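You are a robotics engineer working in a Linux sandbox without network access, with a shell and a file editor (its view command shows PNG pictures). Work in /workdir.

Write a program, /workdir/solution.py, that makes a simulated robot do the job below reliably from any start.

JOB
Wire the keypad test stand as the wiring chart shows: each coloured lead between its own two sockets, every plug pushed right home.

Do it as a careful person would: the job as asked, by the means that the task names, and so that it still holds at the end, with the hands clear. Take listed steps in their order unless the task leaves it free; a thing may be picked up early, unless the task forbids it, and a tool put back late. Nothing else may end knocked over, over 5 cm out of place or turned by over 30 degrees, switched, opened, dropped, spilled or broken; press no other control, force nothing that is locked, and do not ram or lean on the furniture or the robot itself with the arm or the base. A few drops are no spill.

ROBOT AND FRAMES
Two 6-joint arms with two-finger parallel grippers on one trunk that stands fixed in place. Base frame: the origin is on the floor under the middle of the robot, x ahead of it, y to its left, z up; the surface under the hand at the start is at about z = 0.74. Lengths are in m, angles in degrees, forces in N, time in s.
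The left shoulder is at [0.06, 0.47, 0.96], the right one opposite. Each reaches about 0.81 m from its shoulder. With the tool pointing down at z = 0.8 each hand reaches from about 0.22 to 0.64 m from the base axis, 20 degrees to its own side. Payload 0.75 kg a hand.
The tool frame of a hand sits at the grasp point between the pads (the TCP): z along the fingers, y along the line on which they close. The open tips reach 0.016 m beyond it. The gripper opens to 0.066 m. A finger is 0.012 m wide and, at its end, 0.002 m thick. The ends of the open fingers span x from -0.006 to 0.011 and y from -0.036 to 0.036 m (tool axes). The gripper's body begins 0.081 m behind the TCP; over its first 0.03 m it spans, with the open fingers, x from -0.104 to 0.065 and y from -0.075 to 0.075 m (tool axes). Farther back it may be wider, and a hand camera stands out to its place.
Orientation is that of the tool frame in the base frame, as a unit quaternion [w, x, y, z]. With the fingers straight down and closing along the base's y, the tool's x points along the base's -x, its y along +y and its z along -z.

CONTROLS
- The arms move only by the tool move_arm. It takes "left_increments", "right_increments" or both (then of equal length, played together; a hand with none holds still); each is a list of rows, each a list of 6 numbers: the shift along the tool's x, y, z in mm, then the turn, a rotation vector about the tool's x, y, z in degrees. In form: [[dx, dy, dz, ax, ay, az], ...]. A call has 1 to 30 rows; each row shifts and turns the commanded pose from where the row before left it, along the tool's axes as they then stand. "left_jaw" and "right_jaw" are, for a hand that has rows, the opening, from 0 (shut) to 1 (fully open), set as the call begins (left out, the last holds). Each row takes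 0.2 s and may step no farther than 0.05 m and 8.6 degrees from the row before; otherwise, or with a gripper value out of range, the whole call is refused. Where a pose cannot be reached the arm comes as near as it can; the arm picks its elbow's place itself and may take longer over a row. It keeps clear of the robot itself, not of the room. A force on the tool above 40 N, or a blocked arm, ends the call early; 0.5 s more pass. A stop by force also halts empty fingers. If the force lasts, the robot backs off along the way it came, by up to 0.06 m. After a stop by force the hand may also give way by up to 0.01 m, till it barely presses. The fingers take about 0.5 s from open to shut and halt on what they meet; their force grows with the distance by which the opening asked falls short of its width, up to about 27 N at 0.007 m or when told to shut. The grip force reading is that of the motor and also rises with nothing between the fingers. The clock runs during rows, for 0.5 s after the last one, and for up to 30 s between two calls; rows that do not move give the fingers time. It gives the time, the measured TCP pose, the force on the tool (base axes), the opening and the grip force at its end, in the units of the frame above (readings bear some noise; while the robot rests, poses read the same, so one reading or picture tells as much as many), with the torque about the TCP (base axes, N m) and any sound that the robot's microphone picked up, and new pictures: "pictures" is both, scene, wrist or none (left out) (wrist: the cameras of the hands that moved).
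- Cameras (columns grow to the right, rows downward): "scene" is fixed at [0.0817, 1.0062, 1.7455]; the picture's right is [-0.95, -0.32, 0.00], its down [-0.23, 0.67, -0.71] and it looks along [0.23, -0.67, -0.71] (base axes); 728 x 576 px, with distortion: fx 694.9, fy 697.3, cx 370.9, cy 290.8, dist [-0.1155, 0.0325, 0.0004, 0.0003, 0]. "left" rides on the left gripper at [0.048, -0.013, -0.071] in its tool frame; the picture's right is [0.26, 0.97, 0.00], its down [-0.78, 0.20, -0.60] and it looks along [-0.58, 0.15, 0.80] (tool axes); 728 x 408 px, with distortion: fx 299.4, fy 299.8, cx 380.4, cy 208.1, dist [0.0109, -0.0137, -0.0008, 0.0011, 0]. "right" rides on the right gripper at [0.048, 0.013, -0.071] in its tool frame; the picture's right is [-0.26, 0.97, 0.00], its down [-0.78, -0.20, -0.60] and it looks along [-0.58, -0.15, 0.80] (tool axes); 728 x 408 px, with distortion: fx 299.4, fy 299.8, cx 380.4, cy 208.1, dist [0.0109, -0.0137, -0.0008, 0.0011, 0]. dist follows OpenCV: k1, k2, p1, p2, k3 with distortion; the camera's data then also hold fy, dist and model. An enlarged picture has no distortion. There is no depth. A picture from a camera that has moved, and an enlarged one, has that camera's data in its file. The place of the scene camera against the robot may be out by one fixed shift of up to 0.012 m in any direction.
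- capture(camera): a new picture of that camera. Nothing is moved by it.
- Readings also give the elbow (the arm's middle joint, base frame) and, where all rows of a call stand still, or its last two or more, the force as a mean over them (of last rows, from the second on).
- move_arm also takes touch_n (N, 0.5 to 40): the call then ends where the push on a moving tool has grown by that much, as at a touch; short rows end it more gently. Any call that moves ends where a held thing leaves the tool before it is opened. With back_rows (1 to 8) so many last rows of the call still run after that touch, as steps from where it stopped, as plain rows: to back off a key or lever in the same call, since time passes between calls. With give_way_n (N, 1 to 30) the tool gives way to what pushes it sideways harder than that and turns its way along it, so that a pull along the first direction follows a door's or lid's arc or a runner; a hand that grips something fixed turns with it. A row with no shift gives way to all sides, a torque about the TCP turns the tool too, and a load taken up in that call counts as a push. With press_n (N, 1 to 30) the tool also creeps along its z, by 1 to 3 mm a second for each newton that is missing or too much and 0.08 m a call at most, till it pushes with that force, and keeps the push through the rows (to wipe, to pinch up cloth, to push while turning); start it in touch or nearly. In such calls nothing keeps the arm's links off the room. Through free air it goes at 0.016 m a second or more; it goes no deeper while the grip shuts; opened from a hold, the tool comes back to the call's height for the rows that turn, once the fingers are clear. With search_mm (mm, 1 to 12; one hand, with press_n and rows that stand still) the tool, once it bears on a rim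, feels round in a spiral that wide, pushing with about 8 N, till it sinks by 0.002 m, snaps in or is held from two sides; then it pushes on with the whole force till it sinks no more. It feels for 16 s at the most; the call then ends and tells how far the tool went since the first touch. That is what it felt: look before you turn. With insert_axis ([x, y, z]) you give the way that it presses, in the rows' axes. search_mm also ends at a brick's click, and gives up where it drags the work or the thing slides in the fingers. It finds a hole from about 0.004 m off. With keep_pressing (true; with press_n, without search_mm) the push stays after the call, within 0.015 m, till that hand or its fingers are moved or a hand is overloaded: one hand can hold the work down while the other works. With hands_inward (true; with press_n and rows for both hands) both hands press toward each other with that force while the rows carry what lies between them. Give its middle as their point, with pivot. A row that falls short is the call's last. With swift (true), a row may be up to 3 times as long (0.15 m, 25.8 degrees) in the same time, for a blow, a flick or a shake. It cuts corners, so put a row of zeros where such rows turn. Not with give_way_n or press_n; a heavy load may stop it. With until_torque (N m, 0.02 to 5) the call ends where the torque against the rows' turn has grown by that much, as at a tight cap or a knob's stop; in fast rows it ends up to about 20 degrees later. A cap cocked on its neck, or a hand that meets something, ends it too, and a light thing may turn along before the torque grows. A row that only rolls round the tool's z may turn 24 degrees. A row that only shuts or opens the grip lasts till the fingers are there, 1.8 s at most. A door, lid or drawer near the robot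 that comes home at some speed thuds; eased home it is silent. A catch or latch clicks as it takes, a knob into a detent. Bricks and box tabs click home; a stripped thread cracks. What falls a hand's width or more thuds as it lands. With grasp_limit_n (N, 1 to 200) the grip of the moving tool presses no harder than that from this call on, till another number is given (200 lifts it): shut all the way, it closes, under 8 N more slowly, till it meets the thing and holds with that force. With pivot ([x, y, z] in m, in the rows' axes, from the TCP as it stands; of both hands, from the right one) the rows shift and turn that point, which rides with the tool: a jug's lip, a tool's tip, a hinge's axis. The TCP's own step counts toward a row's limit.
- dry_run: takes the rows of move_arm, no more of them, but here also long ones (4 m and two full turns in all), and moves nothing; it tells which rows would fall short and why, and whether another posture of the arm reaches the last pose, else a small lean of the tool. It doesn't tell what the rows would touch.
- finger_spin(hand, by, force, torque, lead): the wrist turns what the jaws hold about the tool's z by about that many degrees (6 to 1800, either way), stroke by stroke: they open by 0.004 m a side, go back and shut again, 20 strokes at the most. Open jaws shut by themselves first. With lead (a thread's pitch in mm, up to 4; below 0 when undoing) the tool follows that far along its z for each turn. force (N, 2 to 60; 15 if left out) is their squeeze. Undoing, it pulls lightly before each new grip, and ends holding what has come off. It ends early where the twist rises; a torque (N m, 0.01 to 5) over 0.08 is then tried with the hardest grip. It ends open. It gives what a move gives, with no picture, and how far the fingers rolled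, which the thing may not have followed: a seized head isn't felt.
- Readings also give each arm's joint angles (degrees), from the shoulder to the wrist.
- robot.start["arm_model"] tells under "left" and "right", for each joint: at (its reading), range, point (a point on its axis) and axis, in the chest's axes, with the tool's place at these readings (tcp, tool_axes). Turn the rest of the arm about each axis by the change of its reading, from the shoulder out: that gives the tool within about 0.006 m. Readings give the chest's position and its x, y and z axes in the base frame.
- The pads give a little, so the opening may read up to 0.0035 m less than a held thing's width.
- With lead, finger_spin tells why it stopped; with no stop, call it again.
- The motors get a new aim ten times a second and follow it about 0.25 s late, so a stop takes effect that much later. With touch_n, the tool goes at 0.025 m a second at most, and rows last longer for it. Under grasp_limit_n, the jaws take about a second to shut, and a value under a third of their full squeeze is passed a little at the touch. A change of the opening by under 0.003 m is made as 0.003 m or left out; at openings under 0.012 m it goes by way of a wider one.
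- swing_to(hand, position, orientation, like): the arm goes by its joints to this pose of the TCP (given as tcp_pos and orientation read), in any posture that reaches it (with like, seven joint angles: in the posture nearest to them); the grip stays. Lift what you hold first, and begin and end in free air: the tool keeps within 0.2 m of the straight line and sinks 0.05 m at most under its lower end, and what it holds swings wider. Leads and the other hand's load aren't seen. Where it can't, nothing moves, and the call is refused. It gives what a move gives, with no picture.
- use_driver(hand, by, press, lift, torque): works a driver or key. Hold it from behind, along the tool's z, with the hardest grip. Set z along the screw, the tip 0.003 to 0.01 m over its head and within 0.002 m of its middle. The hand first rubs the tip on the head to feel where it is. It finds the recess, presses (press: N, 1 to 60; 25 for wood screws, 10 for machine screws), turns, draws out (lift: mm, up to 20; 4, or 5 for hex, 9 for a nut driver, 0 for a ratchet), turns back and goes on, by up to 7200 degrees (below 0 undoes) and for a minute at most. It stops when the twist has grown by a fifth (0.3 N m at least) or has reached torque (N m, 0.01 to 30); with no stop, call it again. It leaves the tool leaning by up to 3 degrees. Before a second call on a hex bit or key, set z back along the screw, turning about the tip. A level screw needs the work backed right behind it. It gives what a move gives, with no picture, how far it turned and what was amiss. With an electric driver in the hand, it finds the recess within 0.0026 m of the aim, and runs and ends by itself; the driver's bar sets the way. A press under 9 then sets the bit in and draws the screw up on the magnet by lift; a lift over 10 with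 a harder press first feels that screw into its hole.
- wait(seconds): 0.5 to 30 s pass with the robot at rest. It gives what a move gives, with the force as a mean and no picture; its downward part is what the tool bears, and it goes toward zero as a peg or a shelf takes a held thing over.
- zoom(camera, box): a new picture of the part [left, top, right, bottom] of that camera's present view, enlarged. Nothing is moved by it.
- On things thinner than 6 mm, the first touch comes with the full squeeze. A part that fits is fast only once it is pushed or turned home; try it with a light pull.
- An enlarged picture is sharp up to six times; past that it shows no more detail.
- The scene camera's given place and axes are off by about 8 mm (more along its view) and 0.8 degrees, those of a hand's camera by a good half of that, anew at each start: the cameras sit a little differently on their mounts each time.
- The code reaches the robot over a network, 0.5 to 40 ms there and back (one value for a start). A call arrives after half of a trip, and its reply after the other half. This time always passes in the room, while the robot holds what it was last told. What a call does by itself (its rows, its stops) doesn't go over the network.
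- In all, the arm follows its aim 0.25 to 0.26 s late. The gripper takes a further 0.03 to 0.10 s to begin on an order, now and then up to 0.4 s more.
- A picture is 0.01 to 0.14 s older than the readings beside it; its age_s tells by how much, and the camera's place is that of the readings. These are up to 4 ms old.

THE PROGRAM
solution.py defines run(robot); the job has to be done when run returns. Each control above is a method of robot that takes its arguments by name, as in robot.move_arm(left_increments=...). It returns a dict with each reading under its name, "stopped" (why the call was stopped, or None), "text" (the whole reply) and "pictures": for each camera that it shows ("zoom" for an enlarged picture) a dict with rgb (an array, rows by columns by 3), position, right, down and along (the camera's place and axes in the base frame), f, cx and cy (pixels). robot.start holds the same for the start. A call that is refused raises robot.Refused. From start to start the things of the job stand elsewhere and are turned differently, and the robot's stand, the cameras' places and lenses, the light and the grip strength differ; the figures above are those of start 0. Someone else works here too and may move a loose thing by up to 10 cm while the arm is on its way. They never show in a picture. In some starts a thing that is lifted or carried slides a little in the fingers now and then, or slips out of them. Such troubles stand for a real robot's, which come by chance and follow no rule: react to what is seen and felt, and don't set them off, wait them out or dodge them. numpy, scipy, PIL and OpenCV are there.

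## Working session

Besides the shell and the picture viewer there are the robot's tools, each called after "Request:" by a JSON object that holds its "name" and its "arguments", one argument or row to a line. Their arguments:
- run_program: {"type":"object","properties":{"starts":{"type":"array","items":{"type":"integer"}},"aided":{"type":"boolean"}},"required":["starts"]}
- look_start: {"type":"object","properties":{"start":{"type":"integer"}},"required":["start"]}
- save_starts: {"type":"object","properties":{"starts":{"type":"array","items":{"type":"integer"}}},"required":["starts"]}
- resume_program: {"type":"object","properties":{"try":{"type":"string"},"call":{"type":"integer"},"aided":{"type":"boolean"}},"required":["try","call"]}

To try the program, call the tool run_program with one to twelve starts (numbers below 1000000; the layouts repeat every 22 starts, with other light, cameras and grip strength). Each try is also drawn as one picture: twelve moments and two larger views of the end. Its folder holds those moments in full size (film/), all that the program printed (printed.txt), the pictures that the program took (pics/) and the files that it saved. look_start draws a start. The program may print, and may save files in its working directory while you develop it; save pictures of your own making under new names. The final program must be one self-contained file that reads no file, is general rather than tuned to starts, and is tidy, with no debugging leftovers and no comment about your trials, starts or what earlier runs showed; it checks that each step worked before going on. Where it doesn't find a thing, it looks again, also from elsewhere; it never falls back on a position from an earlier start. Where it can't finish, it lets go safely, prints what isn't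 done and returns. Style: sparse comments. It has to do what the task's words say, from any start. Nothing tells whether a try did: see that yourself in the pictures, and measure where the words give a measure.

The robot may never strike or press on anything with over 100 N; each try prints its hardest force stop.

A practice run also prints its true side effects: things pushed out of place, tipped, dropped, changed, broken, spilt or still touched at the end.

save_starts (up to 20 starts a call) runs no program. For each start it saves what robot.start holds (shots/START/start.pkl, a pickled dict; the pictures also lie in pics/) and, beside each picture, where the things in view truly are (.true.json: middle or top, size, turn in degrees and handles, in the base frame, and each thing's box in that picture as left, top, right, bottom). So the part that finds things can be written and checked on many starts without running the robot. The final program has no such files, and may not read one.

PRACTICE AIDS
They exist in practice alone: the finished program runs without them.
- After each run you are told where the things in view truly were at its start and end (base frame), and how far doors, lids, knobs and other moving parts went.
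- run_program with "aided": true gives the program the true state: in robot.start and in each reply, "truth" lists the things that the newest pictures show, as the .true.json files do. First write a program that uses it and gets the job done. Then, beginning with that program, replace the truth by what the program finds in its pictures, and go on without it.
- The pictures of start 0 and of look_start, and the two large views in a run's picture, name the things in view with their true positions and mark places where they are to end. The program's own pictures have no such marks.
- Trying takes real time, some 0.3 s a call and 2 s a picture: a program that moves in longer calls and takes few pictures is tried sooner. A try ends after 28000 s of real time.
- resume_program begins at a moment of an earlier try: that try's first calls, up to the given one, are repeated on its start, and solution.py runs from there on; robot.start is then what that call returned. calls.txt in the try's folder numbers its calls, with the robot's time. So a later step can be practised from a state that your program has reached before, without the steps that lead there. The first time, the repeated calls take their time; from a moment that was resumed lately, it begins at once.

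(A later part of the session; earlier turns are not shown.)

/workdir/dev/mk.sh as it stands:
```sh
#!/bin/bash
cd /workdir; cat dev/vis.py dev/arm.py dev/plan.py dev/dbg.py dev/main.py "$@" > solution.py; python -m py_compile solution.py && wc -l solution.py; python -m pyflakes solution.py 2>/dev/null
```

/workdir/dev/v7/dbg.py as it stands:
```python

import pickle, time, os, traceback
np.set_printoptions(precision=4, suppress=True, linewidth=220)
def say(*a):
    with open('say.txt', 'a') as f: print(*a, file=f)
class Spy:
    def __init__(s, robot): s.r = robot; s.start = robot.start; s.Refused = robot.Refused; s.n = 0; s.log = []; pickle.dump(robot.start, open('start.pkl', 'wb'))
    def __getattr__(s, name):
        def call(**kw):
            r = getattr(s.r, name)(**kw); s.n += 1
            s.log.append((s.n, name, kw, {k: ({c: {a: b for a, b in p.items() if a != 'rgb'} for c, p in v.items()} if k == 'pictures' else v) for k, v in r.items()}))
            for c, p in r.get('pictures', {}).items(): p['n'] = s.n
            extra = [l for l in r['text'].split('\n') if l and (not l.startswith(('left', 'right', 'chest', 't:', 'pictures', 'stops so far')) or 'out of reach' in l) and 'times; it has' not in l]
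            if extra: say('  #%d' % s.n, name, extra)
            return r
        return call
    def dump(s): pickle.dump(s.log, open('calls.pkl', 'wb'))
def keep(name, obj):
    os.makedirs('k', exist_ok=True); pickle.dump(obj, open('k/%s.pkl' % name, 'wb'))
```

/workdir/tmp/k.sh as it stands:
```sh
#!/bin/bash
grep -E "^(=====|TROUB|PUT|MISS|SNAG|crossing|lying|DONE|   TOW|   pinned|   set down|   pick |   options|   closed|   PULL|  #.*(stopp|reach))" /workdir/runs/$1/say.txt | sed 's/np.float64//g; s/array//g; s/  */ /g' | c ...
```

Request:
{"name": "resume_program", "arguments": {
  "try": "035_start85",
  "call": 239
}}

```text
start 85: the program ran to its end; ended at 390 s after 73 calls; force stops 0; side effects: none; picture: runs/038_start85/film.png
truly, at the start (base frame, m): black test lead middle [0.373, 0.409, 0.743]; black plug middle [0.464, 0.478, 0.746], turned -76.0 degrees; black plug middle [0.486, 0.391, 0.746], turned -76.0 degrees; red test lead middle [0.253, 0.266, 0.743]; red plug middle [0.367, 0.266, 0.746], turned -113.0 degrees; red plug middle [0.332, 0.184, 0.746], turned -113.0 degrees; green test lead middle [0.283, 0.025, 0.743]; green plug middle [0.351, 0.116, 0.746], turned -61.0 degrees; green plug middle [0.396, 0.037, 0.746], turned -61.0 degrees; yellow test lead middle [0.252, -0.139, 0.743]; yellow plug middle [0.309, -0.04, 0.746], turned -53.0 degrees; yellow plug middle [0.363, -0.112, 0.746], turned -53.0 degrees; blue test lead middle [0.315, -0.324, 0.743]; blue plug middle [0.374, -0.227, 0.746], turned -55.0 degrees; blue plug middle [0.427, -0.3, 0.746], turned -55.0 degrees
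truly, at the end (base frame, m): black test lead middle [0.354, 0.184, 0.766]; black plug middle [0.44, 0.085, 0.775], turned -91.0 degrees; black plug middle [0.44, 0.275, 0.776], turned -89.0 degrees; red test lead middle [0.341, 0.243, 0.757]; red plug middle [0.44, 0.317, 0.776], turned -90.0 degrees; red plug middle [0.44, 0.169, 0.776], turned -90.0 degrees; green test lead middle [0.34, 0.166, 0.76]; green plug middle [0.44, 0.233, 0.776], turned -90.0 degrees; green plug middle [0.44, 0.127, 0.776], turned -90.0 degrees; yellow test lead middle [0.337, -0.032, 0.758]; yellow plug middle [0.44, 0.001, 0.776], turned -90.0 degrees; yellow plug middle [0.44, -0.063, 0.776], turned -90.0 degrees; blue test lead middle [0.34, -0.033, 0.767]; blue plug middle [0.44, -0.105, 0.776], turned 90.0 degrees; blue plug middle [0.44, 0.043, 0.776], turned 91.0 degrees; wiring chart middle [0.729, 0.179, 0.873], turned -93.0 degrees
```

```bash
cd /workdir && tmp/k.sh 038_start85 170; mkdir -p dev/v8 && cp dev/{vis,arm,plan,dbg,main}.py dev/v8/ && bash dev/mk.sh
```

```text
===== blue [6, 9] call 0
 #2 move_arm ['right hand out of reach, approached as far as the arm can: row 4 (row 4: the arm is stretched; short by 0.011 m and 0.0 degrees)']
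TROUBLE the arm fell short 
===== blue [6, 9] call 3
 TOW [-0.019 -0.377 0.006] cover 0 38 call 5 ((6.64), 'right', ([-0.137, -0.457, 0.002]), 11, 8, ([-0.137, -0.237, 0.017]), ([-0.047, -0.348, 0.006]), -51)
 closed 0.0024 33.0 [ 2.3432 1.0532 -0.7725]
===== blue [6, 9] call 13
 options [(1.76, [-0.056, -0.312], 6, 'right', 20, True), (2.21, [-0.056, -0.312], 9, 'right', 15, True), (5.44, [-0.066, -0.354], 6, 'right', 20, True), (2.9, [-0.066, -
 pick [-0.0695 -0.3549 0.0063] [ 0.513 -0.858 -0.039] ahead 0.000 0.028 crowd 0.00 -> 0.00
 closed 0.0115 32.8 [ 0.5623 -0.1486 -0.5332]
 #36 move_arm ['stopped in row 1 (right hand): the arm was blocked; the commanded pose is now the measured one']
===== blue [9] call 38
 options [(0.67, [-0.076, -0.296], 9, 'right', 15, True)]
 pick [-0.0773 -0.2988 0.0049] [ 0.501 -0.865 0.004] ahead 0.000 0.028 crowd 0.00 -> 0.00
 closed 0.0109 33.3 [1.6773 0.5684 0.9637]
===== check
DONE [0, 1, 2, 3, 4, 5, 6, 7, 8, 9] [0, 1, 2, 3, 4, 5]
1665 solution.py
```

Request:
{"name": "run_program", "arguments": {
  "starts": [88,89,90,91,92,93,94,95,96,97,98,99]
}}

```text
start 88: the program ran to its end; ended at 417 s after 318 calls; force stops 1, the hardest at 40 N; side effects: none; picture: runs/039_start88/film.png
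truly, at the start (base frame, m): black test lead middle [0.446, 0.431, 0.743]; black plug middle [0.536, 0.5, 0.746], turned -76.0 degrees; black plug middle [0.558, 0.413, 0.746], turned -76.0 degrees; red test lead middle [0.321, 0.253, 0.743]; red plug middle [0.435, 0.259, 0.746], turned -110.0 degrees; red plug middle [0.403, 0.174, 0.746], turned -110.0 degrees; green test lead middle [0.33, 0.057, 0.743]; green plug middle [0.433, 0.106, 0.746], turned -88.0 degrees; green plug middle [0.437, 0.016, 0.746], turned -88.0 degrees; yellow test lead middle [0.33, -0.1, 0.744]; yellow plug middle [0.417, -0.028, 0.746], turned -71.0 degrees; yellow plug middle [0.443, -0.108, 0.747], turned -74.0 degrees; blue test lead middle [0.38, -0.187, 0.743]; blue plug middle [0.494, -0.193, 0.746], turned -116.0 degrees; blue plug middle [0.454, -0.273, 0.746], turned -115.0 degrees
truly, at the end (base frame, m): black test lead middle [0.404, 0.188, 0.771]; black plug middle [0.49, 0.085, 0.776], turned -90.0 degrees; black plug middle [0.49, 0.275, 0.776], turned -89.0 degrees; red test lead middle [0.391, 0.242, 0.758]; red plug middle [0.49, 0.317, 0.776], turned -90.0 degrees; red plug middle [0.49, 0.169, 0.776], turned -90.0 degrees; green test lead middle [0.388, 0.176, 0.758]; green plug middle [0.49, 0.233, 0.776], turned -90.0 degrees; green plug middle [0.49, 0.127, 0.776], turned -91.0 degrees; yellow test lead middle [0.388, -0.032, 0.756]; yellow plug middle [0.49, 0.001, 0.775], turned -91.0 degrees; yellow plug middle [0.49, -0.063, 0.775], turned -90.0 degrees; blue test lead middle [0.461, 0.025, 0.771]; blue plug middle [0.49, 0.043, 0.776], turned -89.0 degrees; blue plug middle [0.49, -0.104, 0.776], turned -92.0 degrees; red test weight middle [0.33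, 0.575, 0.748], turned -90.0 degrees

start 89: the program ran to its end; ended at 418 s after 359 calls; force stops 0; side effects: none; picture: runs/039_start89/film.png
truly, at the start (base frame, m): black test lead middle [0.324, 0.364, 0.743]; black plug middle [0.406, 0.443, 0.746], turned -69.0 degrees; black plug middle [0.437, 0.359, 0.746], turned -69.0 degrees; red test lead middle [0.251, 0.085, 0.743]; red plug middle [0.307, 0.174, 0.746], turned -63.0 degrees; red plug middle [0.372, 0.105, 0.746], turned -63.0 degrees; green test lead middle [0.316, 0.086, 0.743]; green plug middle [0.426, 0.115, 0.746], turned -101.0 degrees; green plug middle [0.413, 0.025, 0.746], turned -98.0 degrees; yellow test lead middle [0.285, -0.058, 0.743]; yellow plug middle [0.392, -0.018, 0.746], turned -93.0 degrees; yellow plug middle [0.387, -0.108, 0.746], turned -93.0 degrees; blue test lead middle [0.358, -0.198, 0.743]; blue plug middle [0.472, -0.2, 0.746], turned -114.0 degrees; blue plug middle [0.435, -0.282, 0.746], turned -114.0 degrees; red test weight middle [0.33, 0.575, 0.748], turned -90.0 degrees
truly, at the end (base frame, m): black test lead middle [0.399, 0.179, 0.766]; black plug middle [0.49, 0.275, 0.776], turned -89.0 degrees; red test lead middle [0.391, 0.242, 0.757]; red plug middle [0.49, 0.317, 0.776], turned -90.0 degrees; red plug middle [0.49, 0.169, 0.776], turned -90.0 degrees; green test lead middle [0.392, 0.166, 0.762]; yellow test lead middle [0.387, -0.035, 0.761]; yellow plug middle [0.49, 0.001, 0.776], turned -90.0 degrees; yellow plug middle [0.49, -0.063, 0.776], turned -90.0 degrees; blue test lead middle [0.391, -0.029, 0.758]; blue plug middle [0.49, 0.043, 0.776], turned -89.0 degrees; blue plug middle [0.49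, -0.105, 0.776], turned -90.0 degrees; red test weight middle [0.33, 0.575, 0.748], turned -90.0 degrees; blue test weight middle [0.41, 0.61, 0.75], turned -90.0 degrees; yellow test weight middle [0.33, 0.645, 0.754], turned -90.0 degrees; green test weight middle [0.41, 0.68, 0.752], turned -90.0 degrees

start 90: the program ran to its end; ended at 345 s after 280 calls; force stops 0; side effects: none; picture: runs/039_start90/film.png
truly, at the start (base frame, m): black test lead middle [0.333, 0.387, 0.743]; black plug middle [0.446, 0.369, 0.746], turned -123.0 degrees; black plug middle [0.397, 0.293, 0.746], turned -123.0 degrees; red test lead middle [0.339, 0.226, 0.743]; red plug middle [0.452, 0.231, 0.746], turned -110.0 degrees; red plug middle [0.421, 0.147, 0.746], turned -110.0 degrees; green test lead middle [0.306, 0.082, 0.743]; green plug middle [0.419, 0.098, 0.746], turned -105.0 degrees; green plug middle [0.395, 0.011, 0.746], turned -105.0 degrees; yellow test lead middle [0.327, -0.123, 0.743]; yellow plug middle [0.435, -0.084, 0.746], turned -93.0 degrees; yellow plug middle [0.43, -0.174, 0.746], turned -93.0 degrees; blue test lead middle [0.469, -0.277, 0.743]; blue plug middle [0.582, -0.263, 0.746], turned -106.0 degrees; blue plug middle [0.557, -0.349, 0.746], turned -106.0 degrees; red test weight middle [0.33, 0.525, 0.748], turned -90.0 degrees
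truly, at the end (base frame, m): black test lead middle [0.406, 0.135, 0.766]; black plug middle [0.49, 0.035, 0.776], turned -90.0 degrees; black plug middle [0.49, 0.225, 0.776], turned -89.0 degrees; red test lead middle [0.391, 0.193, 0.758]; red plug middle [0.49, 0.267, 0.776], turned -90.0 degrees; red plug middle [0.49, 0.119, 0.776], turned -90.0 degrees; green test lead middle [0.39, 0.117, 0.759]; green plug middle [0.49, 0.183, 0.776], turned -90.0 degrees; yellow test lead middle [0.387, -0.08, 0.758]; yellow plug middle [0.49, -0.049, 0.776], turned -90.0 degrees; yellow plug middle [0.49, -0.113, 0.776], turned -90.0 degrees; blue test lead middle [0.39, -0.079, 0.762]; blue plug middle [0.49, -0.007, 0.776], turned -90.0 degrees; blue plug middle [0.49, -0.155, 0.776], turned -90.0 degrees; red test weight middle [0.33, 0.525, 0.748], turned -90.0 degrees; yellow test weight middle [0.33, 0.595, 0.754], turned -90.0 degrees

start 91: the program ran to its end; ended at 511 s after 378 calls; force stops 0; side effects: none; picture: runs/039_start91/film.png
truly, at the start (base frame, m): black test lead middle [0.275, 0.316, 0.741]; black plug middle [0.358, 0.394, 0.746], turned -70.0 degrees; black plug middle [0.389, 0.309, 0.747], turned -70.0 degrees; red test lead middle [0.391, 0.281, 0.743]; red plug middle [0.494, 0.329, 0.746], turned -88.0 degrees; red plug middle [0.497, 0.239, 0.746], turned -88.0 degrees; green test lead middle [0.38, 0.029, 0.743]; green plug middle [0.484, 0.075, 0.746], turned -89.0 degrees; green plug middle [0.485, -0.015, 0.746], turned -89.0 degrees; yellow test lead middle [0.285, 0.067, 0.742]; yellow plug middle [0.386, 0.121, 0.746], turned -85.0 degrees; yellow plug middle [0.393, 0.031, 0.747], turned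 -85.0 degrees; blue test lead middle [0.296, -0.133, 0.742]; blue plug middle [0.405, -0.103, 0.746], turned -98.0 degrees; blue plug middle [0.393, -0.192, 0.746], turned -98.0 degrees
truly, at the end (base frame, m): black test lead middle [0.477, 0.267, 0.771]; black plug middle [0.54, 0.325, 0.776], turned -90.0 degrees; black plug middle [0.54, 0.135, 0.776], turned -91.0 degrees; red test lead middle [0.442, 0.289, 0.757]; red plug middle [0.54, 0.367, 0.776], turned -90.0 degrees; red plug middle [0.54, 0.219, 0.776], turned -90.0 degrees; green test lead middle [0.45, 0.218, 0.768]; green plug middle [0.54, 0.177, 0.776], turned -91.0 degrees; green plug middle [0.54, 0.283, 0.776], turned -91.0 degrees; yellow test lead middle [0.437, 0.021, 0.758]; yellow plug middle [0.54, 0.051, 0.776], turned -90.0 degrees; yellow plug middle [0.54, -0.013, 0.776], turned -89.0 degrees; blue test lead middle [0.493, 0.058, 0.77]; blue plug middle [0.54, -0.055, 0.776], turned -91.0 degrees; blue plug middle [0.54, 0.093, 0.776], turned -90.0 degrees; red test weight middle [0.38, 0.625, 0.748], turned -90.0 degrees

start 92: the program ran to its end; ended at 376 s after 305 calls; force stops 0; side effects: none; picture: runs/039_start92/film.png
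truly, at the start (base frame, m): black test lead middle [0.37, 0.462, 0.743]; black plug middle [0.46, 0.532, 0.746], turned -76.0 degrees; black plug middle [0.482, 0.445, 0.746], turned -76.0 degrees; red test lead middle [0.309, 0.192, 0.744]; red plug middle [0.411, 0.241, 0.746], turned -88.0 degrees; red plug middle [0.416, 0.151, 0.746], turned -88.0 degrees; green test lead middle [0.318, 0.142, 0.743]; green plug middle [0.414, 0.204, 0.746], turned -80.0 degrees; green plug middle [0.429, 0.115, 0.746], turned -80.0 degrees; yellow test lead middle [0.272, 0.024, 0.743]; yellow plug middle [0.376, 0.071, 0.746], turned -89.0 degrees; yellow plug middle [0.378, -0.019, 0.746], turned -89.0 degrees; blue test lead middle [0.351, -0.256, 0.743]; blue plug middle [0.417, -0.163, 0.746], turned -59.0 degrees; blue plug middle [0.464, -0.24, 0.746], turned -59.0 degrees; red test weight middle [0.33, 0.625, 0.748], turned -90.0 degrees
truly, at the end (base frame, m): black test lead middle [0.404, 0.236, 0.768]; black plug middle [0.49, 0.135, 0.776], turned -91.0 degrees; black plug middle [0.49, 0.325, 0.776], turned -90.0 degrees; red test lead middle [0.391, 0.291, 0.758]; red plug middle [0.49, 0.367, 0.776], turned -90.0 degrees; red plug middle [0.49, 0.219, 0.776], turned -90.0 degrees; green test lead middle [0.389, 0.219, 0.758]; green plug middle [0.49, 0.283, 0.776], turned -90.0 degrees; green plug middle [0.49, 0.177, 0.776], turned -90.0 degrees; yellow test lead middle [0.387, 0.022, 0.759]; yellow plug middle [0.49, 0.051, 0.776], turned -90.0 degrees; yellow plug middle [0.49, -0.013, 0.776], turned -90.0 degrees; blue test lead middle [0.445, 0.053, 0.772]; blue plug middle [0.49, -0.055, 0.776], turned -91.0 degrees; blue plug middle [0.49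, 0.093, 0.776], turned -90.0 degrees; red test weight middle [0.33, 0.625, 0.748], turned -90.0 degrees

start 93: the program ran to its end; ended at 345 s after 292 calls; force stops 0; side effects: none; picture: runs/039_start93/film.png
truly, at the start (base frame, m): black test lead middle [0.261, 0.272, 0.743]; black plug middle [0.358, 0.331, 0.746], turned -82.0 degrees; black plug middle [0.371, 0.242, 0.746], turned -82.0 degrees; red test lead middle [0.28, 0.134, 0.744]; red plug middle [0.372, 0.202, 0.746], turned -80.0 degrees; red plug middle [0.395, 0.096, 0.746], turned -84.0 degrees; green test lead middle [0.265, 0.129, 0.743]; green plug middle [0.378, 0.141, 0.746], turned -105.0 degrees; green plug middle [0.351, 0.056, 0.746], turned -104.0 degrees; yellow test lead middle [0.282, -0.021, 0.743]; yellow plug middle [0.396, -0.026, 0.746], turned -116.0 degrees; yellow plug middle [0.357, -0.107, 0.746], turned -116.0 degrees; blue test lead middle [0.306, -0.226, 0.743]; blue plug middle [0.42, -0.22, 0.746], turned -110.0 degrees; blue plug middle [0.389, -0.304, 0.746], turned -110.0 degrees; wiring chart middle [0.729, 0.09, 0.873], turned -84.0 degrees
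truly, at the end (base frame, m): black test lead middle [0.348, 0.194, 0.763]; black plug middle [0.44, 0.275, 0.776], turned -90.0 degrees; black plug middle [0.44, 0.086, 0.776], turned -91.0 degrees; red test lead middle [0.345, 0.228, 0.759]; red plug middle [0.44, 0.317, 0.776], turned -90.0 degrees; red plug middle [0.44, 0.169, 0.776], turned -90.0 degrees; green test lead middle [0.338, 0.172, 0.76]; green plug middle [0.44, 0.233, 0.776], turned -90.0 degrees; green plug middle [0.44, 0.127, 0.776], turned -90.0 degrees; yellow test lead middle [0.337, -0.03, 0.758]; yellow plug middle [0.44, 0.001, 0.776], turned -90.0 degrees; yellow plug middle [0.44, -0.063, 0.776], turned -90.0 degrees; blue test lead middle [0.34, -0.032, 0.761]; blue plug middle [0.44, 0.043, 0.776], turned -90.0 degrees; blue plug middle [0.44, -0.105, 0.776], turned -90.0 degrees; red test weight middle [0.28, 0.575, 0.748], turned -90.0 degrees

start 94: the program ran to its end; ended at 559 s after 465 calls; force stops 0; side effects: none; picture: runs/039_start94/film.png
truly, at the start (base frame, m): black test lead middle [0.349, 0.469, 0.743]; black plug middle [0.462, 0.459, 0.746], turned -118.0 degrees; black plug middle [0.42, 0.38, 0.746], turned -118.0 degrees; red test lead middle [0.24, 0.165, 0.743]; red plug middle [0.353, 0.184, 0.747], turned -104.0 degrees; red plug middle [0.331, 0.097, 0.746], turned -104.0 degrees; green test lead middle [0.325, 0.166, 0.743]; green plug middle [0.432, 0.203, 0.746], turned -94.0 degrees; green plug middle [0.426, 0.114, 0.746], turned -94.0 degrees; yellow test lead middle [0.298, -0.106, 0.743]; yellow plug middle [0.39, -0.039, 0.746], turned -77.0 degrees; yellow plug middle [0.41, -0.127, 0.746], turned -77.0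 degrees; blue test lead middle [0.387, -0.214, 0.743]; blue plug middle [0.5, -0.229, 0.746], turned -121.0 degrees; blue plug middle [0.454, -0.306, 0.746], turned -121.0 degrees; red test weight middle [0.33, 0.575, 0.748], turned -90.0 degrees
truly, at the end (base frame, m): black test lead middle [0.405, 0.188, 0.774]; black plug middle [0.49, 0.085, 0.776], turned -90.0 degrees; black plug middle [0.49, 0.275, 0.776], turned -89.0 degrees; red test lead middle [0.391, 0.245, 0.758]; red plug middle [0.49, 0.317, 0.776], turned -90.0 degrees; red plug middle [0.49, 0.169, 0.776], turned -90.0 degrees; green test lead middle [0.389, 0.18, 0.759]; green plug middle [0.49, 0.233, 0.776], turned -90.0 degrees; green plug middle [0.49, 0.127, 0.776], turned -90.0 degrees; yellow test lead middle [0.387, -0.032, 0.758]; yellow plug middle [0.49, 0.001, 0.776], turned -90.0 degrees; yellow plug middle [0.49, -0.063, 0.776], turned -90.0 degrees; blue test lead middle [0.39, -0.032, 0.763]; blue plug middle [0.49, 0.043, 0.776], turned -90.0 degrees; blue plug middle [0.491, -0.105, 0.776], turned -90.0 degrees; blue test weight middle [0.41, 0.61, 0.75], turned -90.0 degrees

start 95: the program ran to its end; ended at 385 s after 308 calls; force stops 0; side effects: none; picture: runs/039_start95/film.png
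truly, at the start (base frame, m): black test lead middle [0.412, 0.409, 0.743]; black plug middle [0.506, 0.473, 0.746], turned -79.0 degrees; black plug middle [0.523, 0.384, 0.746], turned -79.0 degrees; red test lead middle [0.323, 0.207, 0.743]; red plug middle [0.425, 0.255, 0.746], turned -88.0 degrees; red plug middle [0.428, 0.165, 0.746], turned -88.0 degrees; green test lead middle [0.315, 0.039, 0.743]; green plug middle [0.405, 0.11, 0.746], turned -75.0 degrees; green plug middle [0.428, 0.023, 0.746], turned -75.0 degrees; yellow test lead middle [0.337, -0.103, 0.743]; yellow plug middle [0.429, -0.036, 0.746], turned -77.0 degrees; yellow plug middle [0.449, -0.123, 0.746], turned -77.0 degrees; blue test lead middle [0.265, -0.162, 0.744]; blue plug middle [0.377, -0.177, 0.747], turned -120.0 degrees; blue plug middle [0.333, -0.255, 0.746], turned -123.0 degrees; red test weight middle [0.33, 0.575, 0.748], turned -90.0 degrees
truly, at the end (base frame, m): black test lead middle [0.402, 0.186, 0.767]; black plug middle [0.49, 0.085, 0.775], turned -91.0 degrees; black plug middle [0.49, 0.275, 0.776], turned -89.0 degrees; red test lead middle [0.391, 0.242, 0.758]; red plug middle [0.49, 0.317, 0.776], turned -90.0 degrees; red plug middle [0.49, 0.169, 0.776], turned -90.0 degrees; green test lead middle [0.389, 0.171, 0.758]; green plug middle [0.49, 0.233, 0.776], turned -90.0 degrees; green plug middle [0.49, 0.127, 0.776], turned -90.0 degrees; yellow test lead middle [0.387, -0.033, 0.758]; yellow plug middle [0.49, 0.001, 0.776], turned -90.0 degrees; yellow plug middle [0.49, -0.063, 0.776], turned -90.0 degrees; blue test lead middle [0.391, -0.028, 0.758]; blue plug middle [0.49, 0.043, 0.776], turned -89.0 degrees; blue plug middle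 [0.49, -0.105, 0.776], turned -90.0 degrees; bearing cap middle [0.51, 0.61, 0.749], turned -87.0 degrees

start 96: the program ran to its end; ended at 413 s after 332 calls; force stops 0; side effects: none; picture: runs/039_start96/film.png
truly, at the start (base frame, m): black test lead middle [0.315, 0.432, 0.743]; black plug middle [0.429, 0.43, 0.746], turned -114.0 degrees; black plug middle [0.392, 0.348, 0.746], turned -114.0 degrees; red test lead middle [0.249, 0.137, 0.744]; red plug middle [0.319, 0.237, 0.746], turned -56.0 degrees; red plug middle [0.35, 0.155, 0.747], turned -51.0 degrees; green test lead middle [0.275, 0.044, 0.744]; green plug middle [0.37, 0.087, 0.746], turned -94.0 degrees; green plug middle [0.388, 0.003, 0.746], turned -91.0 degrees; yellow test lead middle [0.272, -0.145, 0.743]; yellow plug middle [0.364, -0.077, 0.746], turned -77.0 degrees; yellow plug middle [0.384, -0.165, 0.746], turned -77.0 degrees; blue test lead middle [0.419, -0.357, 0.743]; blue plug middle [0.502, -0.278, 0.746], turned -70.0 degrees; blue plug middle [0.533, -0.363, 0.746], turned -70.0 degrees; red test weight middle [0.28, 0.525, 0.748], turned -90.0 degrees
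truly, at the end (base frame, m): black test lead middle [0.353, 0.138, 0.768]; black plug middle [0.44, 0.036, 0.776], turned -91.0 degrees; black plug middle [0.44, 0.225, 0.776], turned -89.0 degrees; red test lead middle [0.342, 0.188, 0.758]; red plug middle [0.44, 0.267, 0.776], turned -90.0 degrees; red plug middle [0.44, 0.119, 0.776], turned -90.0 degrees; green test lead middle [0.339, 0.122, 0.759]; green plug middle [0.44, 0.183, 0.776], turned -90.0 degrees; green plug middle [0.44, 0.077, 0.776], turned -90.0 degrees; yellow test lead middle [0.337, -0.083, 0.758]; yellow plug middle [0.44, -0.049, 0.776], turned -90.0 degrees; yellow plug middle [0.44, -0.113, 0.776], turned -90.0 degrees; blue test lead middle [0.34, -0.084, 0.762]; blue plug middle [0.44, -0.007, 0.776], turned -90.0 degrees; blue plug middle [0.44, -0.155, 0.776], turned -90.0 degrees; red test weight middle [0.28, 0.525, 0.748], turned -90.0 degrees

start 97: the program ran to its end; ended at 363 s after 294 calls; force stops 0; side effects: none; picture: runs/039_start97/film.png
truly, at the start (base frame, m): black test lead middle [0.306, 0.453, 0.743]; black plug middle [0.419, 0.439, 0.746], turned -120.0 degrees; black plug middle [0.373, 0.362, 0.746], turned -120.0 degrees; red test lead middle [0.325, 0.161, 0.744]; red plug middle [0.437, 0.178, 0.746], turned -104.0 degrees; red plug middle [0.415, 0.092, 0.746], turned -104.0 degrees; green test lead middle [0.339, 0.086, 0.743]; green plug middle [0.444, 0.131, 0.746], turned -91.0 degrees; green plug middle [0.443, 0.041, 0.746], turned -90.0 degrees; yellow test lead middle [0.327, -0.064, 0.743]; yellow plug middle [0.426, -0.008, 0.746], turned -84.0 degrees; yellow plug middle [0.436, -0.098, 0.746], turned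 -84.0 degrees; blue test lead middle [0.29, -0.172, 0.743]; blue plug middle [0.402, -0.193, 0.746], turned -124.0 degrees; blue plug middle [0.352, -0.268, 0.746], turned -124.0 degrees; red test weight middle [0.33, 0.575, 0.748], turned -90.0 degrees
truly, at the end (base frame, m): black test lead middle [0.399, 0.181, 0.766]; black plug middle [0.49, 0.085, 0.775], turned -91.0 degrees; black plug middle [0.49, 0.275, 0.776], turned -89.0 degrees; red test lead middle [0.391, 0.242, 0.757]; red plug middle [0.49, 0.317, 0.776], turned -90.0 degrees; red plug middle [0.49, 0.169, 0.776], turned -90.0 degrees; green test lead middle [0.391, 0.167, 0.762]; green plug middle [0.49, 0.233, 0.776], turned -90.0 degrees; green plug middle [0.49, 0.127, 0.776], turned -90.0 degrees; yellow test lead middle [0.387, -0.032, 0.758]; yellow plug middle [0.49, 0.001, 0.776], turned -90.0 degrees; yellow plug middle [0.49, -0.063, 0.776], turned -90.0 degrees; blue test lead middle [0.39, -0.031, 0.762]; blue plug middle [0.49, 0.043, 0.776], turned -89.0 degrees; blue plug middle [0.49, -0.105, 0.776], turned -90.0 degrees; red test weight middle [0.33, 0.575, 0.748], turned -90.0 degrees

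start 98: the program ran to its end; ended at 442 s after 349 calls; force stops 0; side effects: none; picture: runs/039_start98/film.png
truly, at the start (base frame, m): black test lead middle [0.252, 0.344, 0.743]; black plug middle [0.365, 0.361, 0.746], turned -105.0 degrees; black plug middle [0.342, 0.274, 0.746], turned -105.0 degrees; red test lead middle [0.345, 0.193, 0.743]; red plug middle [0.453, 0.227, 0.746], turned -96.0 degrees; red plug middle [0.444, 0.137, 0.746], turned -96.0 degrees; green test lead middle [0.341, -0.069, 0.743]; green plug middle [0.44, -0.013, 0.746], turned -84.0 degrees; green plug middle [0.449, -0.102, 0.746], turned -84.0 degrees; yellow test lead middle [0.251, -0.094, 0.743]; yellow plug middle [0.357, -0.061, 0.747], turned -91.0 degrees; yellow plug middle [0.356, -0.13, 0.746], turned -89.0 degrees; blue test lead middle [0.308, -0.227, 0.743]; blue plug middle [0.423, -0.222, 0.746], turned -107.0 degrees; blue plug middle [0.39, -0.305, 0.746], turned -111.0 degrees
truly, at the end (base frame, m): black test lead middle [0.412, 0.135, 0.768]; black plug middle [0.49, 0.035, 0.776], turned -91.0 degrees; black plug middle [0.49, 0.225, 0.776], turned -89.0 degrees; red test lead middle [0.391, 0.192, 0.756]; red plug middle [0.49, 0.267, 0.776], turned -90.0 degrees; red plug middle [0.49, 0.119, 0.776], turned -90.0 degrees; green test lead middle [0.398, 0.133, 0.774]; green plug middle [0.49, 0.077, 0.776], turned -90.0 degrees; green plug middle [0.49, 0.183, 0.776], turned -90.0 degrees; yellow test lead middle [0.387, -0.083, 0.758]; yellow plug middle [0.49, -0.049, 0.776], turned -90.0 degrees; yellow plug middle [0.49, -0.113, 0.776], turned -90.0 degrees; blue test lead middle [0.39, -0.081, 0.763]; blue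 plug middle [0.49, -0.007, 0.776], turned -89.0 degrees; blue plug middle [0.49, -0.155, 0.776], turned -89.0 degrees; red test weight middle [0.33, 0.525, 0.748], turned -90.0 degrees

start 99: the program ran to its end; ended at 405 s after 328 calls; force stops 0; side effects: none; picture: runs/039_start99/film.png
truly, at the start (base frame, m): black test lead middle [0.459, 0.35, 0.743]; black plug middle [0.533, 0.436, 0.746], turned -64.0 degrees; black plug middle [0.572, 0.354, 0.746], turned -64.0 degrees; red test lead middle [0.261, 0.124, 0.744]; red plug middle [0.371, 0.152, 0.746], turned -99.0 degrees; red plug middle [0.357, 0.064, 0.746], turned -99.0 degrees; green test lead middle [0.287, 0.053, 0.743]; green plug middle [0.393, 0.096, 0.746], turned -91.0 degrees; green plug middle [0.391, 0.007, 0.746], turned -91.0 degrees; yellow test lead middle [0.29, -0.097, 0.743]; yellow plug middle [0.391, -0.044, 0.746], turned -85.0 degrees; yellow plug middle [0.398, -0.134, 0.746], turned -85.0 degrees; blue test lead middle [0.347, -0.248, 0.743]; blue plug middle [0.461, -0.238, 0.746], turned -109.0 degrees; blue plug middle [0.432, -0.324, 0.746], turned -109.0 degrees
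truly, at the end (base frame, m): black test lead middle [0.404, 0.135, 0.769]; black plug middle [0.49, 0.035, 0.776], turned -90.0 degrees; black plug middle [0.49, 0.225, 0.776], turned -90.0 degrees; red test lead middle [0.392, 0.191, 0.757]; red plug middle [0.49, 0.267, 0.776], turned -90.0 degrees; red plug middle [0.49, 0.119, 0.776], turned -90.0 degrees; green test lead middle [0.389, 0.119, 0.761]; green plug middle [0.49, 0.183, 0.776], turned -90.0 degrees; green plug middle [0.49, 0.077, 0.776], turned -90.0 degrees; yellow test lead middle [0.387, -0.081, 0.758]; yellow plug middle [0.49, -0.049, 0.776], turned -90.0 degrees; yellow plug middle [0.49, -0.113, 0.776], turned -90.0 degrees; blue test lead middle [0.39, -0.082, 0.762]; blue plug middle [0.49, -0.007, 0.776], turned -90.0 degrees; blue plug middle [0.49, -0.155, 0.776], turned -90.0 degrees; red test weight middle [0.33, 0.525, 0.748], turned -90.0 degrees
```

```bash
cd /workdir; cat dev/vis.py dev/arm.py dev/plan.py dev/dbg.py dev/main.py | cmp - solution.py && echo "solution = debug v8"; python tmp/sum.py 039 | cut -c1-220; for s in 88 89 90 91 92 93 94 95 96 97 98 99; do grep -h -E "^(TROUB|SNAG)|force on the tool" runs/039_start$s/say.txt | cut -c1-130 | sed "s/^/$s /"; done
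```

```text
solution = debug v8
039_start88 X yelblu:blu | yel78/63 p19x4 | yel7/111 b p21x5 | blu69/158 TOW | blu69/174 b p26x11 | blu9/247 p21x5 | red03/293 p22x6 | red0/342 p21x5 | gre24/386 p21x5 | gre4/432 slide21 b p24x7 | bla15/492 TOW | bla15/5

039_start89 X redgre:gre | red03/65 MISS p28x15 | red3/157 slide14 p22x6 | gre24/204 p24x9 | gre4/256 MISS p22x9 | bla15/333 MISS MISS p24x12 | bla5/435 p21x5 | yel78/483 b p22x6 | yel7/533 b p21x5 | blu69/586 p19x4 | bl

039_start90 gre24/59 p21x5 | gre4/107 p21x5 | yel78/151 b p21x5 | yel8/197 p19x4 | blu69/239 TOW | blu69/255 b p21x5 | blu9/300 p22x6 | red03/346 p21x5 | red3/393 p21x5 | bla15/437 p24x7 | bla5/491 b p21x5 | che/539 | DO

039_start91 X blared:red | X yelgre:gre | yel78/65 b p21x5 | yel8/114 slide14 MISS p22x8 | gre24/204 RESY p26x10 | gre2/265 TOW | gre2/285 p22x6 | blu69/334 RESY p21x5 | blu6/380 SET | blu6/397 p19x4 | bla15/442 p24x8 | 

039_start92 X redgre:gre | yel78/62 MISS b p21x7 | yel8/137 b p22x6 | blu69/188 p19x4 | blu6/232 SET | blu6/249 p22x6 | red03/300 p24x8 | red0/352 p22x6 | gre24/400 p22x6 | gre4/452 slide-28 p21x5 | bla15/497 p24x7 | bla

039_start93 X redgre:gre | yel78/62 p19x4 | yel8/110 p19x4 | blu69/153 b p21x5 | blu9/200 p21x5 | red03/244 p19x4 | red0/297 p21x5 | bla15/341 p24x7 | bla5/389 MISS p19x6 | gre24/461 p22x6 | gre4/511 p26x11 | che/569 | D

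039_start94 X redgre:gre | yel78/66 MISS b p22x9 | yel7/145 MISS p24x10 | blu69/230 TOW | blu69/248 b p21x5 | blu9/299 p21x5 | red03/343 p21x5 | red3/387 p22x6 | gre24/435 p21x5 | gre2/478 MISS MISS MISS MISS MISS PUTBAC

039_start95 X yelblu:yel | red03/63 p19x4 | red0/106 p21x5 | gre24/150 p22x6 | gre4/202 p24x8 | bla15/252 TOW | bla15/268 MISS p21x8 | bla5/346 p21x5 | blu69/396 b p21x5 | blu9/448 p24x7 | yel78/498 p22x6 | yel7/550 b p2

039_start96 yel78/62 MISS p22x8 | yel7/143 p24x7 | blu69/193 TOW | red03/209 p19x4 | red0/254 p21x5 | gre24/298 p19x4 | gre2/340 TOW | gre2/365 p19x4 | bla15/407 p21x5 | bla5/453 p21x5 | blu69/503 MISS b p24x11 | blu9/59

039_start97 X redgre:gre | yel78/66 b p26x10 | yel7/128 b p22x6 | red03/177 p24x7 | red3/226 p24x7 | gre24/280 p22x6 | gre4/326 p24x8 | bla15/381 p22x6 | bla5/431 p21x5 | blu69/479 b p21x5 | blu9/527 p22x6 | che/573 | DO

039_start98 X yelgre:gre | red03/62 p19x4 | red0/104 p19x4 | bla15/150 p24x8 | bla5/203 MISS b p24x10 | yel78/282 slide14 b p28x13 | yel7/348 slide-28 b p24x8 | gre24/406 p24x7 | gre2/464 TOW | gre2/485 TOW | gre2/505 p2

039_start99 X redgre:gre | yel78/62 p24x8 | yel7/119 b p21x5 | blu69/164 b p22x6 | blu9/217 p26x10 | red03/277 p24x7 | red0/328 p22x6 | gre24/376 p22x6 | gre2/427 TOW | gre2/452 MISS p21x7 | bla15/524 TOW | bla15/540 p21

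88   #295 move_arm ['stopped in row 1 (left hand): the force on the tool passed its limit at 40 N (the readings are from after the st
88 TROUBLE stopped in row 1 (left hand): the force on the tool passed its limit at 40 N (the readings are from after the stop); the c
91 TROUBLE another cord hangs on the black plug 
91 TROUBLE another cord hangs on the red plug 
94 TROUBLE the green plug would not go into its socket 
```

View /workdir/runs/039_start89/film.png

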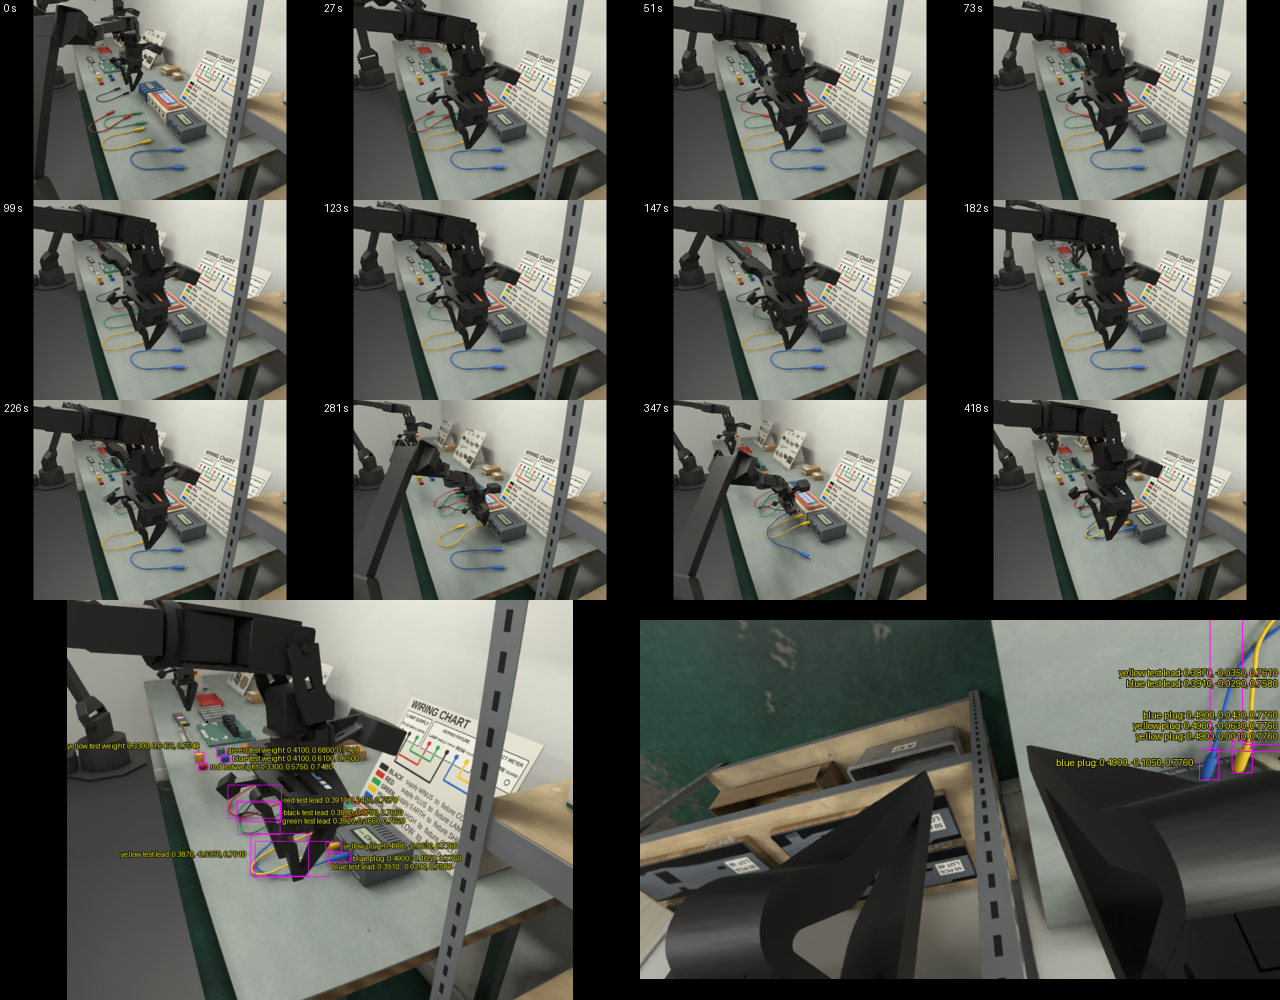

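```bash
cd /workdir; ls; ls dev tmp | head -80; wc -l dev/*.py solution.py
```

```text
__pycache__
dev
pics
runs
shots
solution.py
start0
tmp
dev:
__pycache__
arm.py
base.py
dbg.py
final.py
final_solution.py
main.py
main1.py
mk.sh
old
plan.py
probe_old.py
t.py
test2.py
test2head.py
v1
v2
v3
v4
v5
v6
v6a
v7
v7t
v8
vis.py

tmp:
a.pkl
a.png
a.txt
an1.py
an10.py
an11.py
an12.py
an13.py
an14.py
an2.py
an3.py
an4.py
an5.py
an6.py
an7.py
an8.py
an9.py
b.pkl
b.png
b.txt
b1.py
b2.py
b3.py
b46.py
c.png
cmp.py
d1.py
d2.py
d3.py
d4.py
dv.py
dw.py
ed.py
ed1.py
edge.py
eq.py
f1.py
f2.py
f3.py
f4.py
flex.pkl
flex.py
ins.py
k.sh
k1.py
lay.py
lib.py
looks.pkl
ly.py
o.png
o2.png
   238 dev/arm.py
    84 dev/base.py
    20 dev/dbg.py
     7 dev/final.py
  1611 dev/final_solution.py
   745 dev/main.py
   136 dev/main1.py
   114 dev/plan.py
   104 dev/probe_old.py
    30 dev/t.py
    39 dev/test2.py
    30 dev/test2head.py
   548 dev/vis.py
  1665 solution.py
  5371 total
```

```bash
cd /workdir; cat dev/final.py; cat dev/mk.sh; ls tries 2>/dev/null | tail -15; df -h . | tail -1
```

```text
import re
src=''.join(open('/workdir/dev/'+f).read() for f in ('vis.py','arm.py','plan.py','main.py'))
src='\n'.join(l for l in src.split('\n') if 'say(' not in l)
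src=re.sub(r'\n\n+(?=(def |class |@|# [A-Z][a-z ]*\n\n))','\n\n\n',src)
src=re.sub(r'(\n# [A-Z][a-z ]*\n)\n\n',r'\1\n',src)
src=re.sub(r'\n( +)(\w+) = (.*)\n\1return \2\n',r'\n\1return \3\n',src)
open('/workdir/dev/final_solution.py','w').write(src.rstrip('\n')+'\n')
#!/bin/bash
cd /workdir; cat dev/vis.py dev/arm.py dev/plan.py dev/dbg.py dev/main.py "$@" > solution.py; python -m py_compile solution.py && wc -l solution.py; python -m pyflakes solution.py 2>/dev/null
/dev/vda        252G  4.2G   77G   6% /
```

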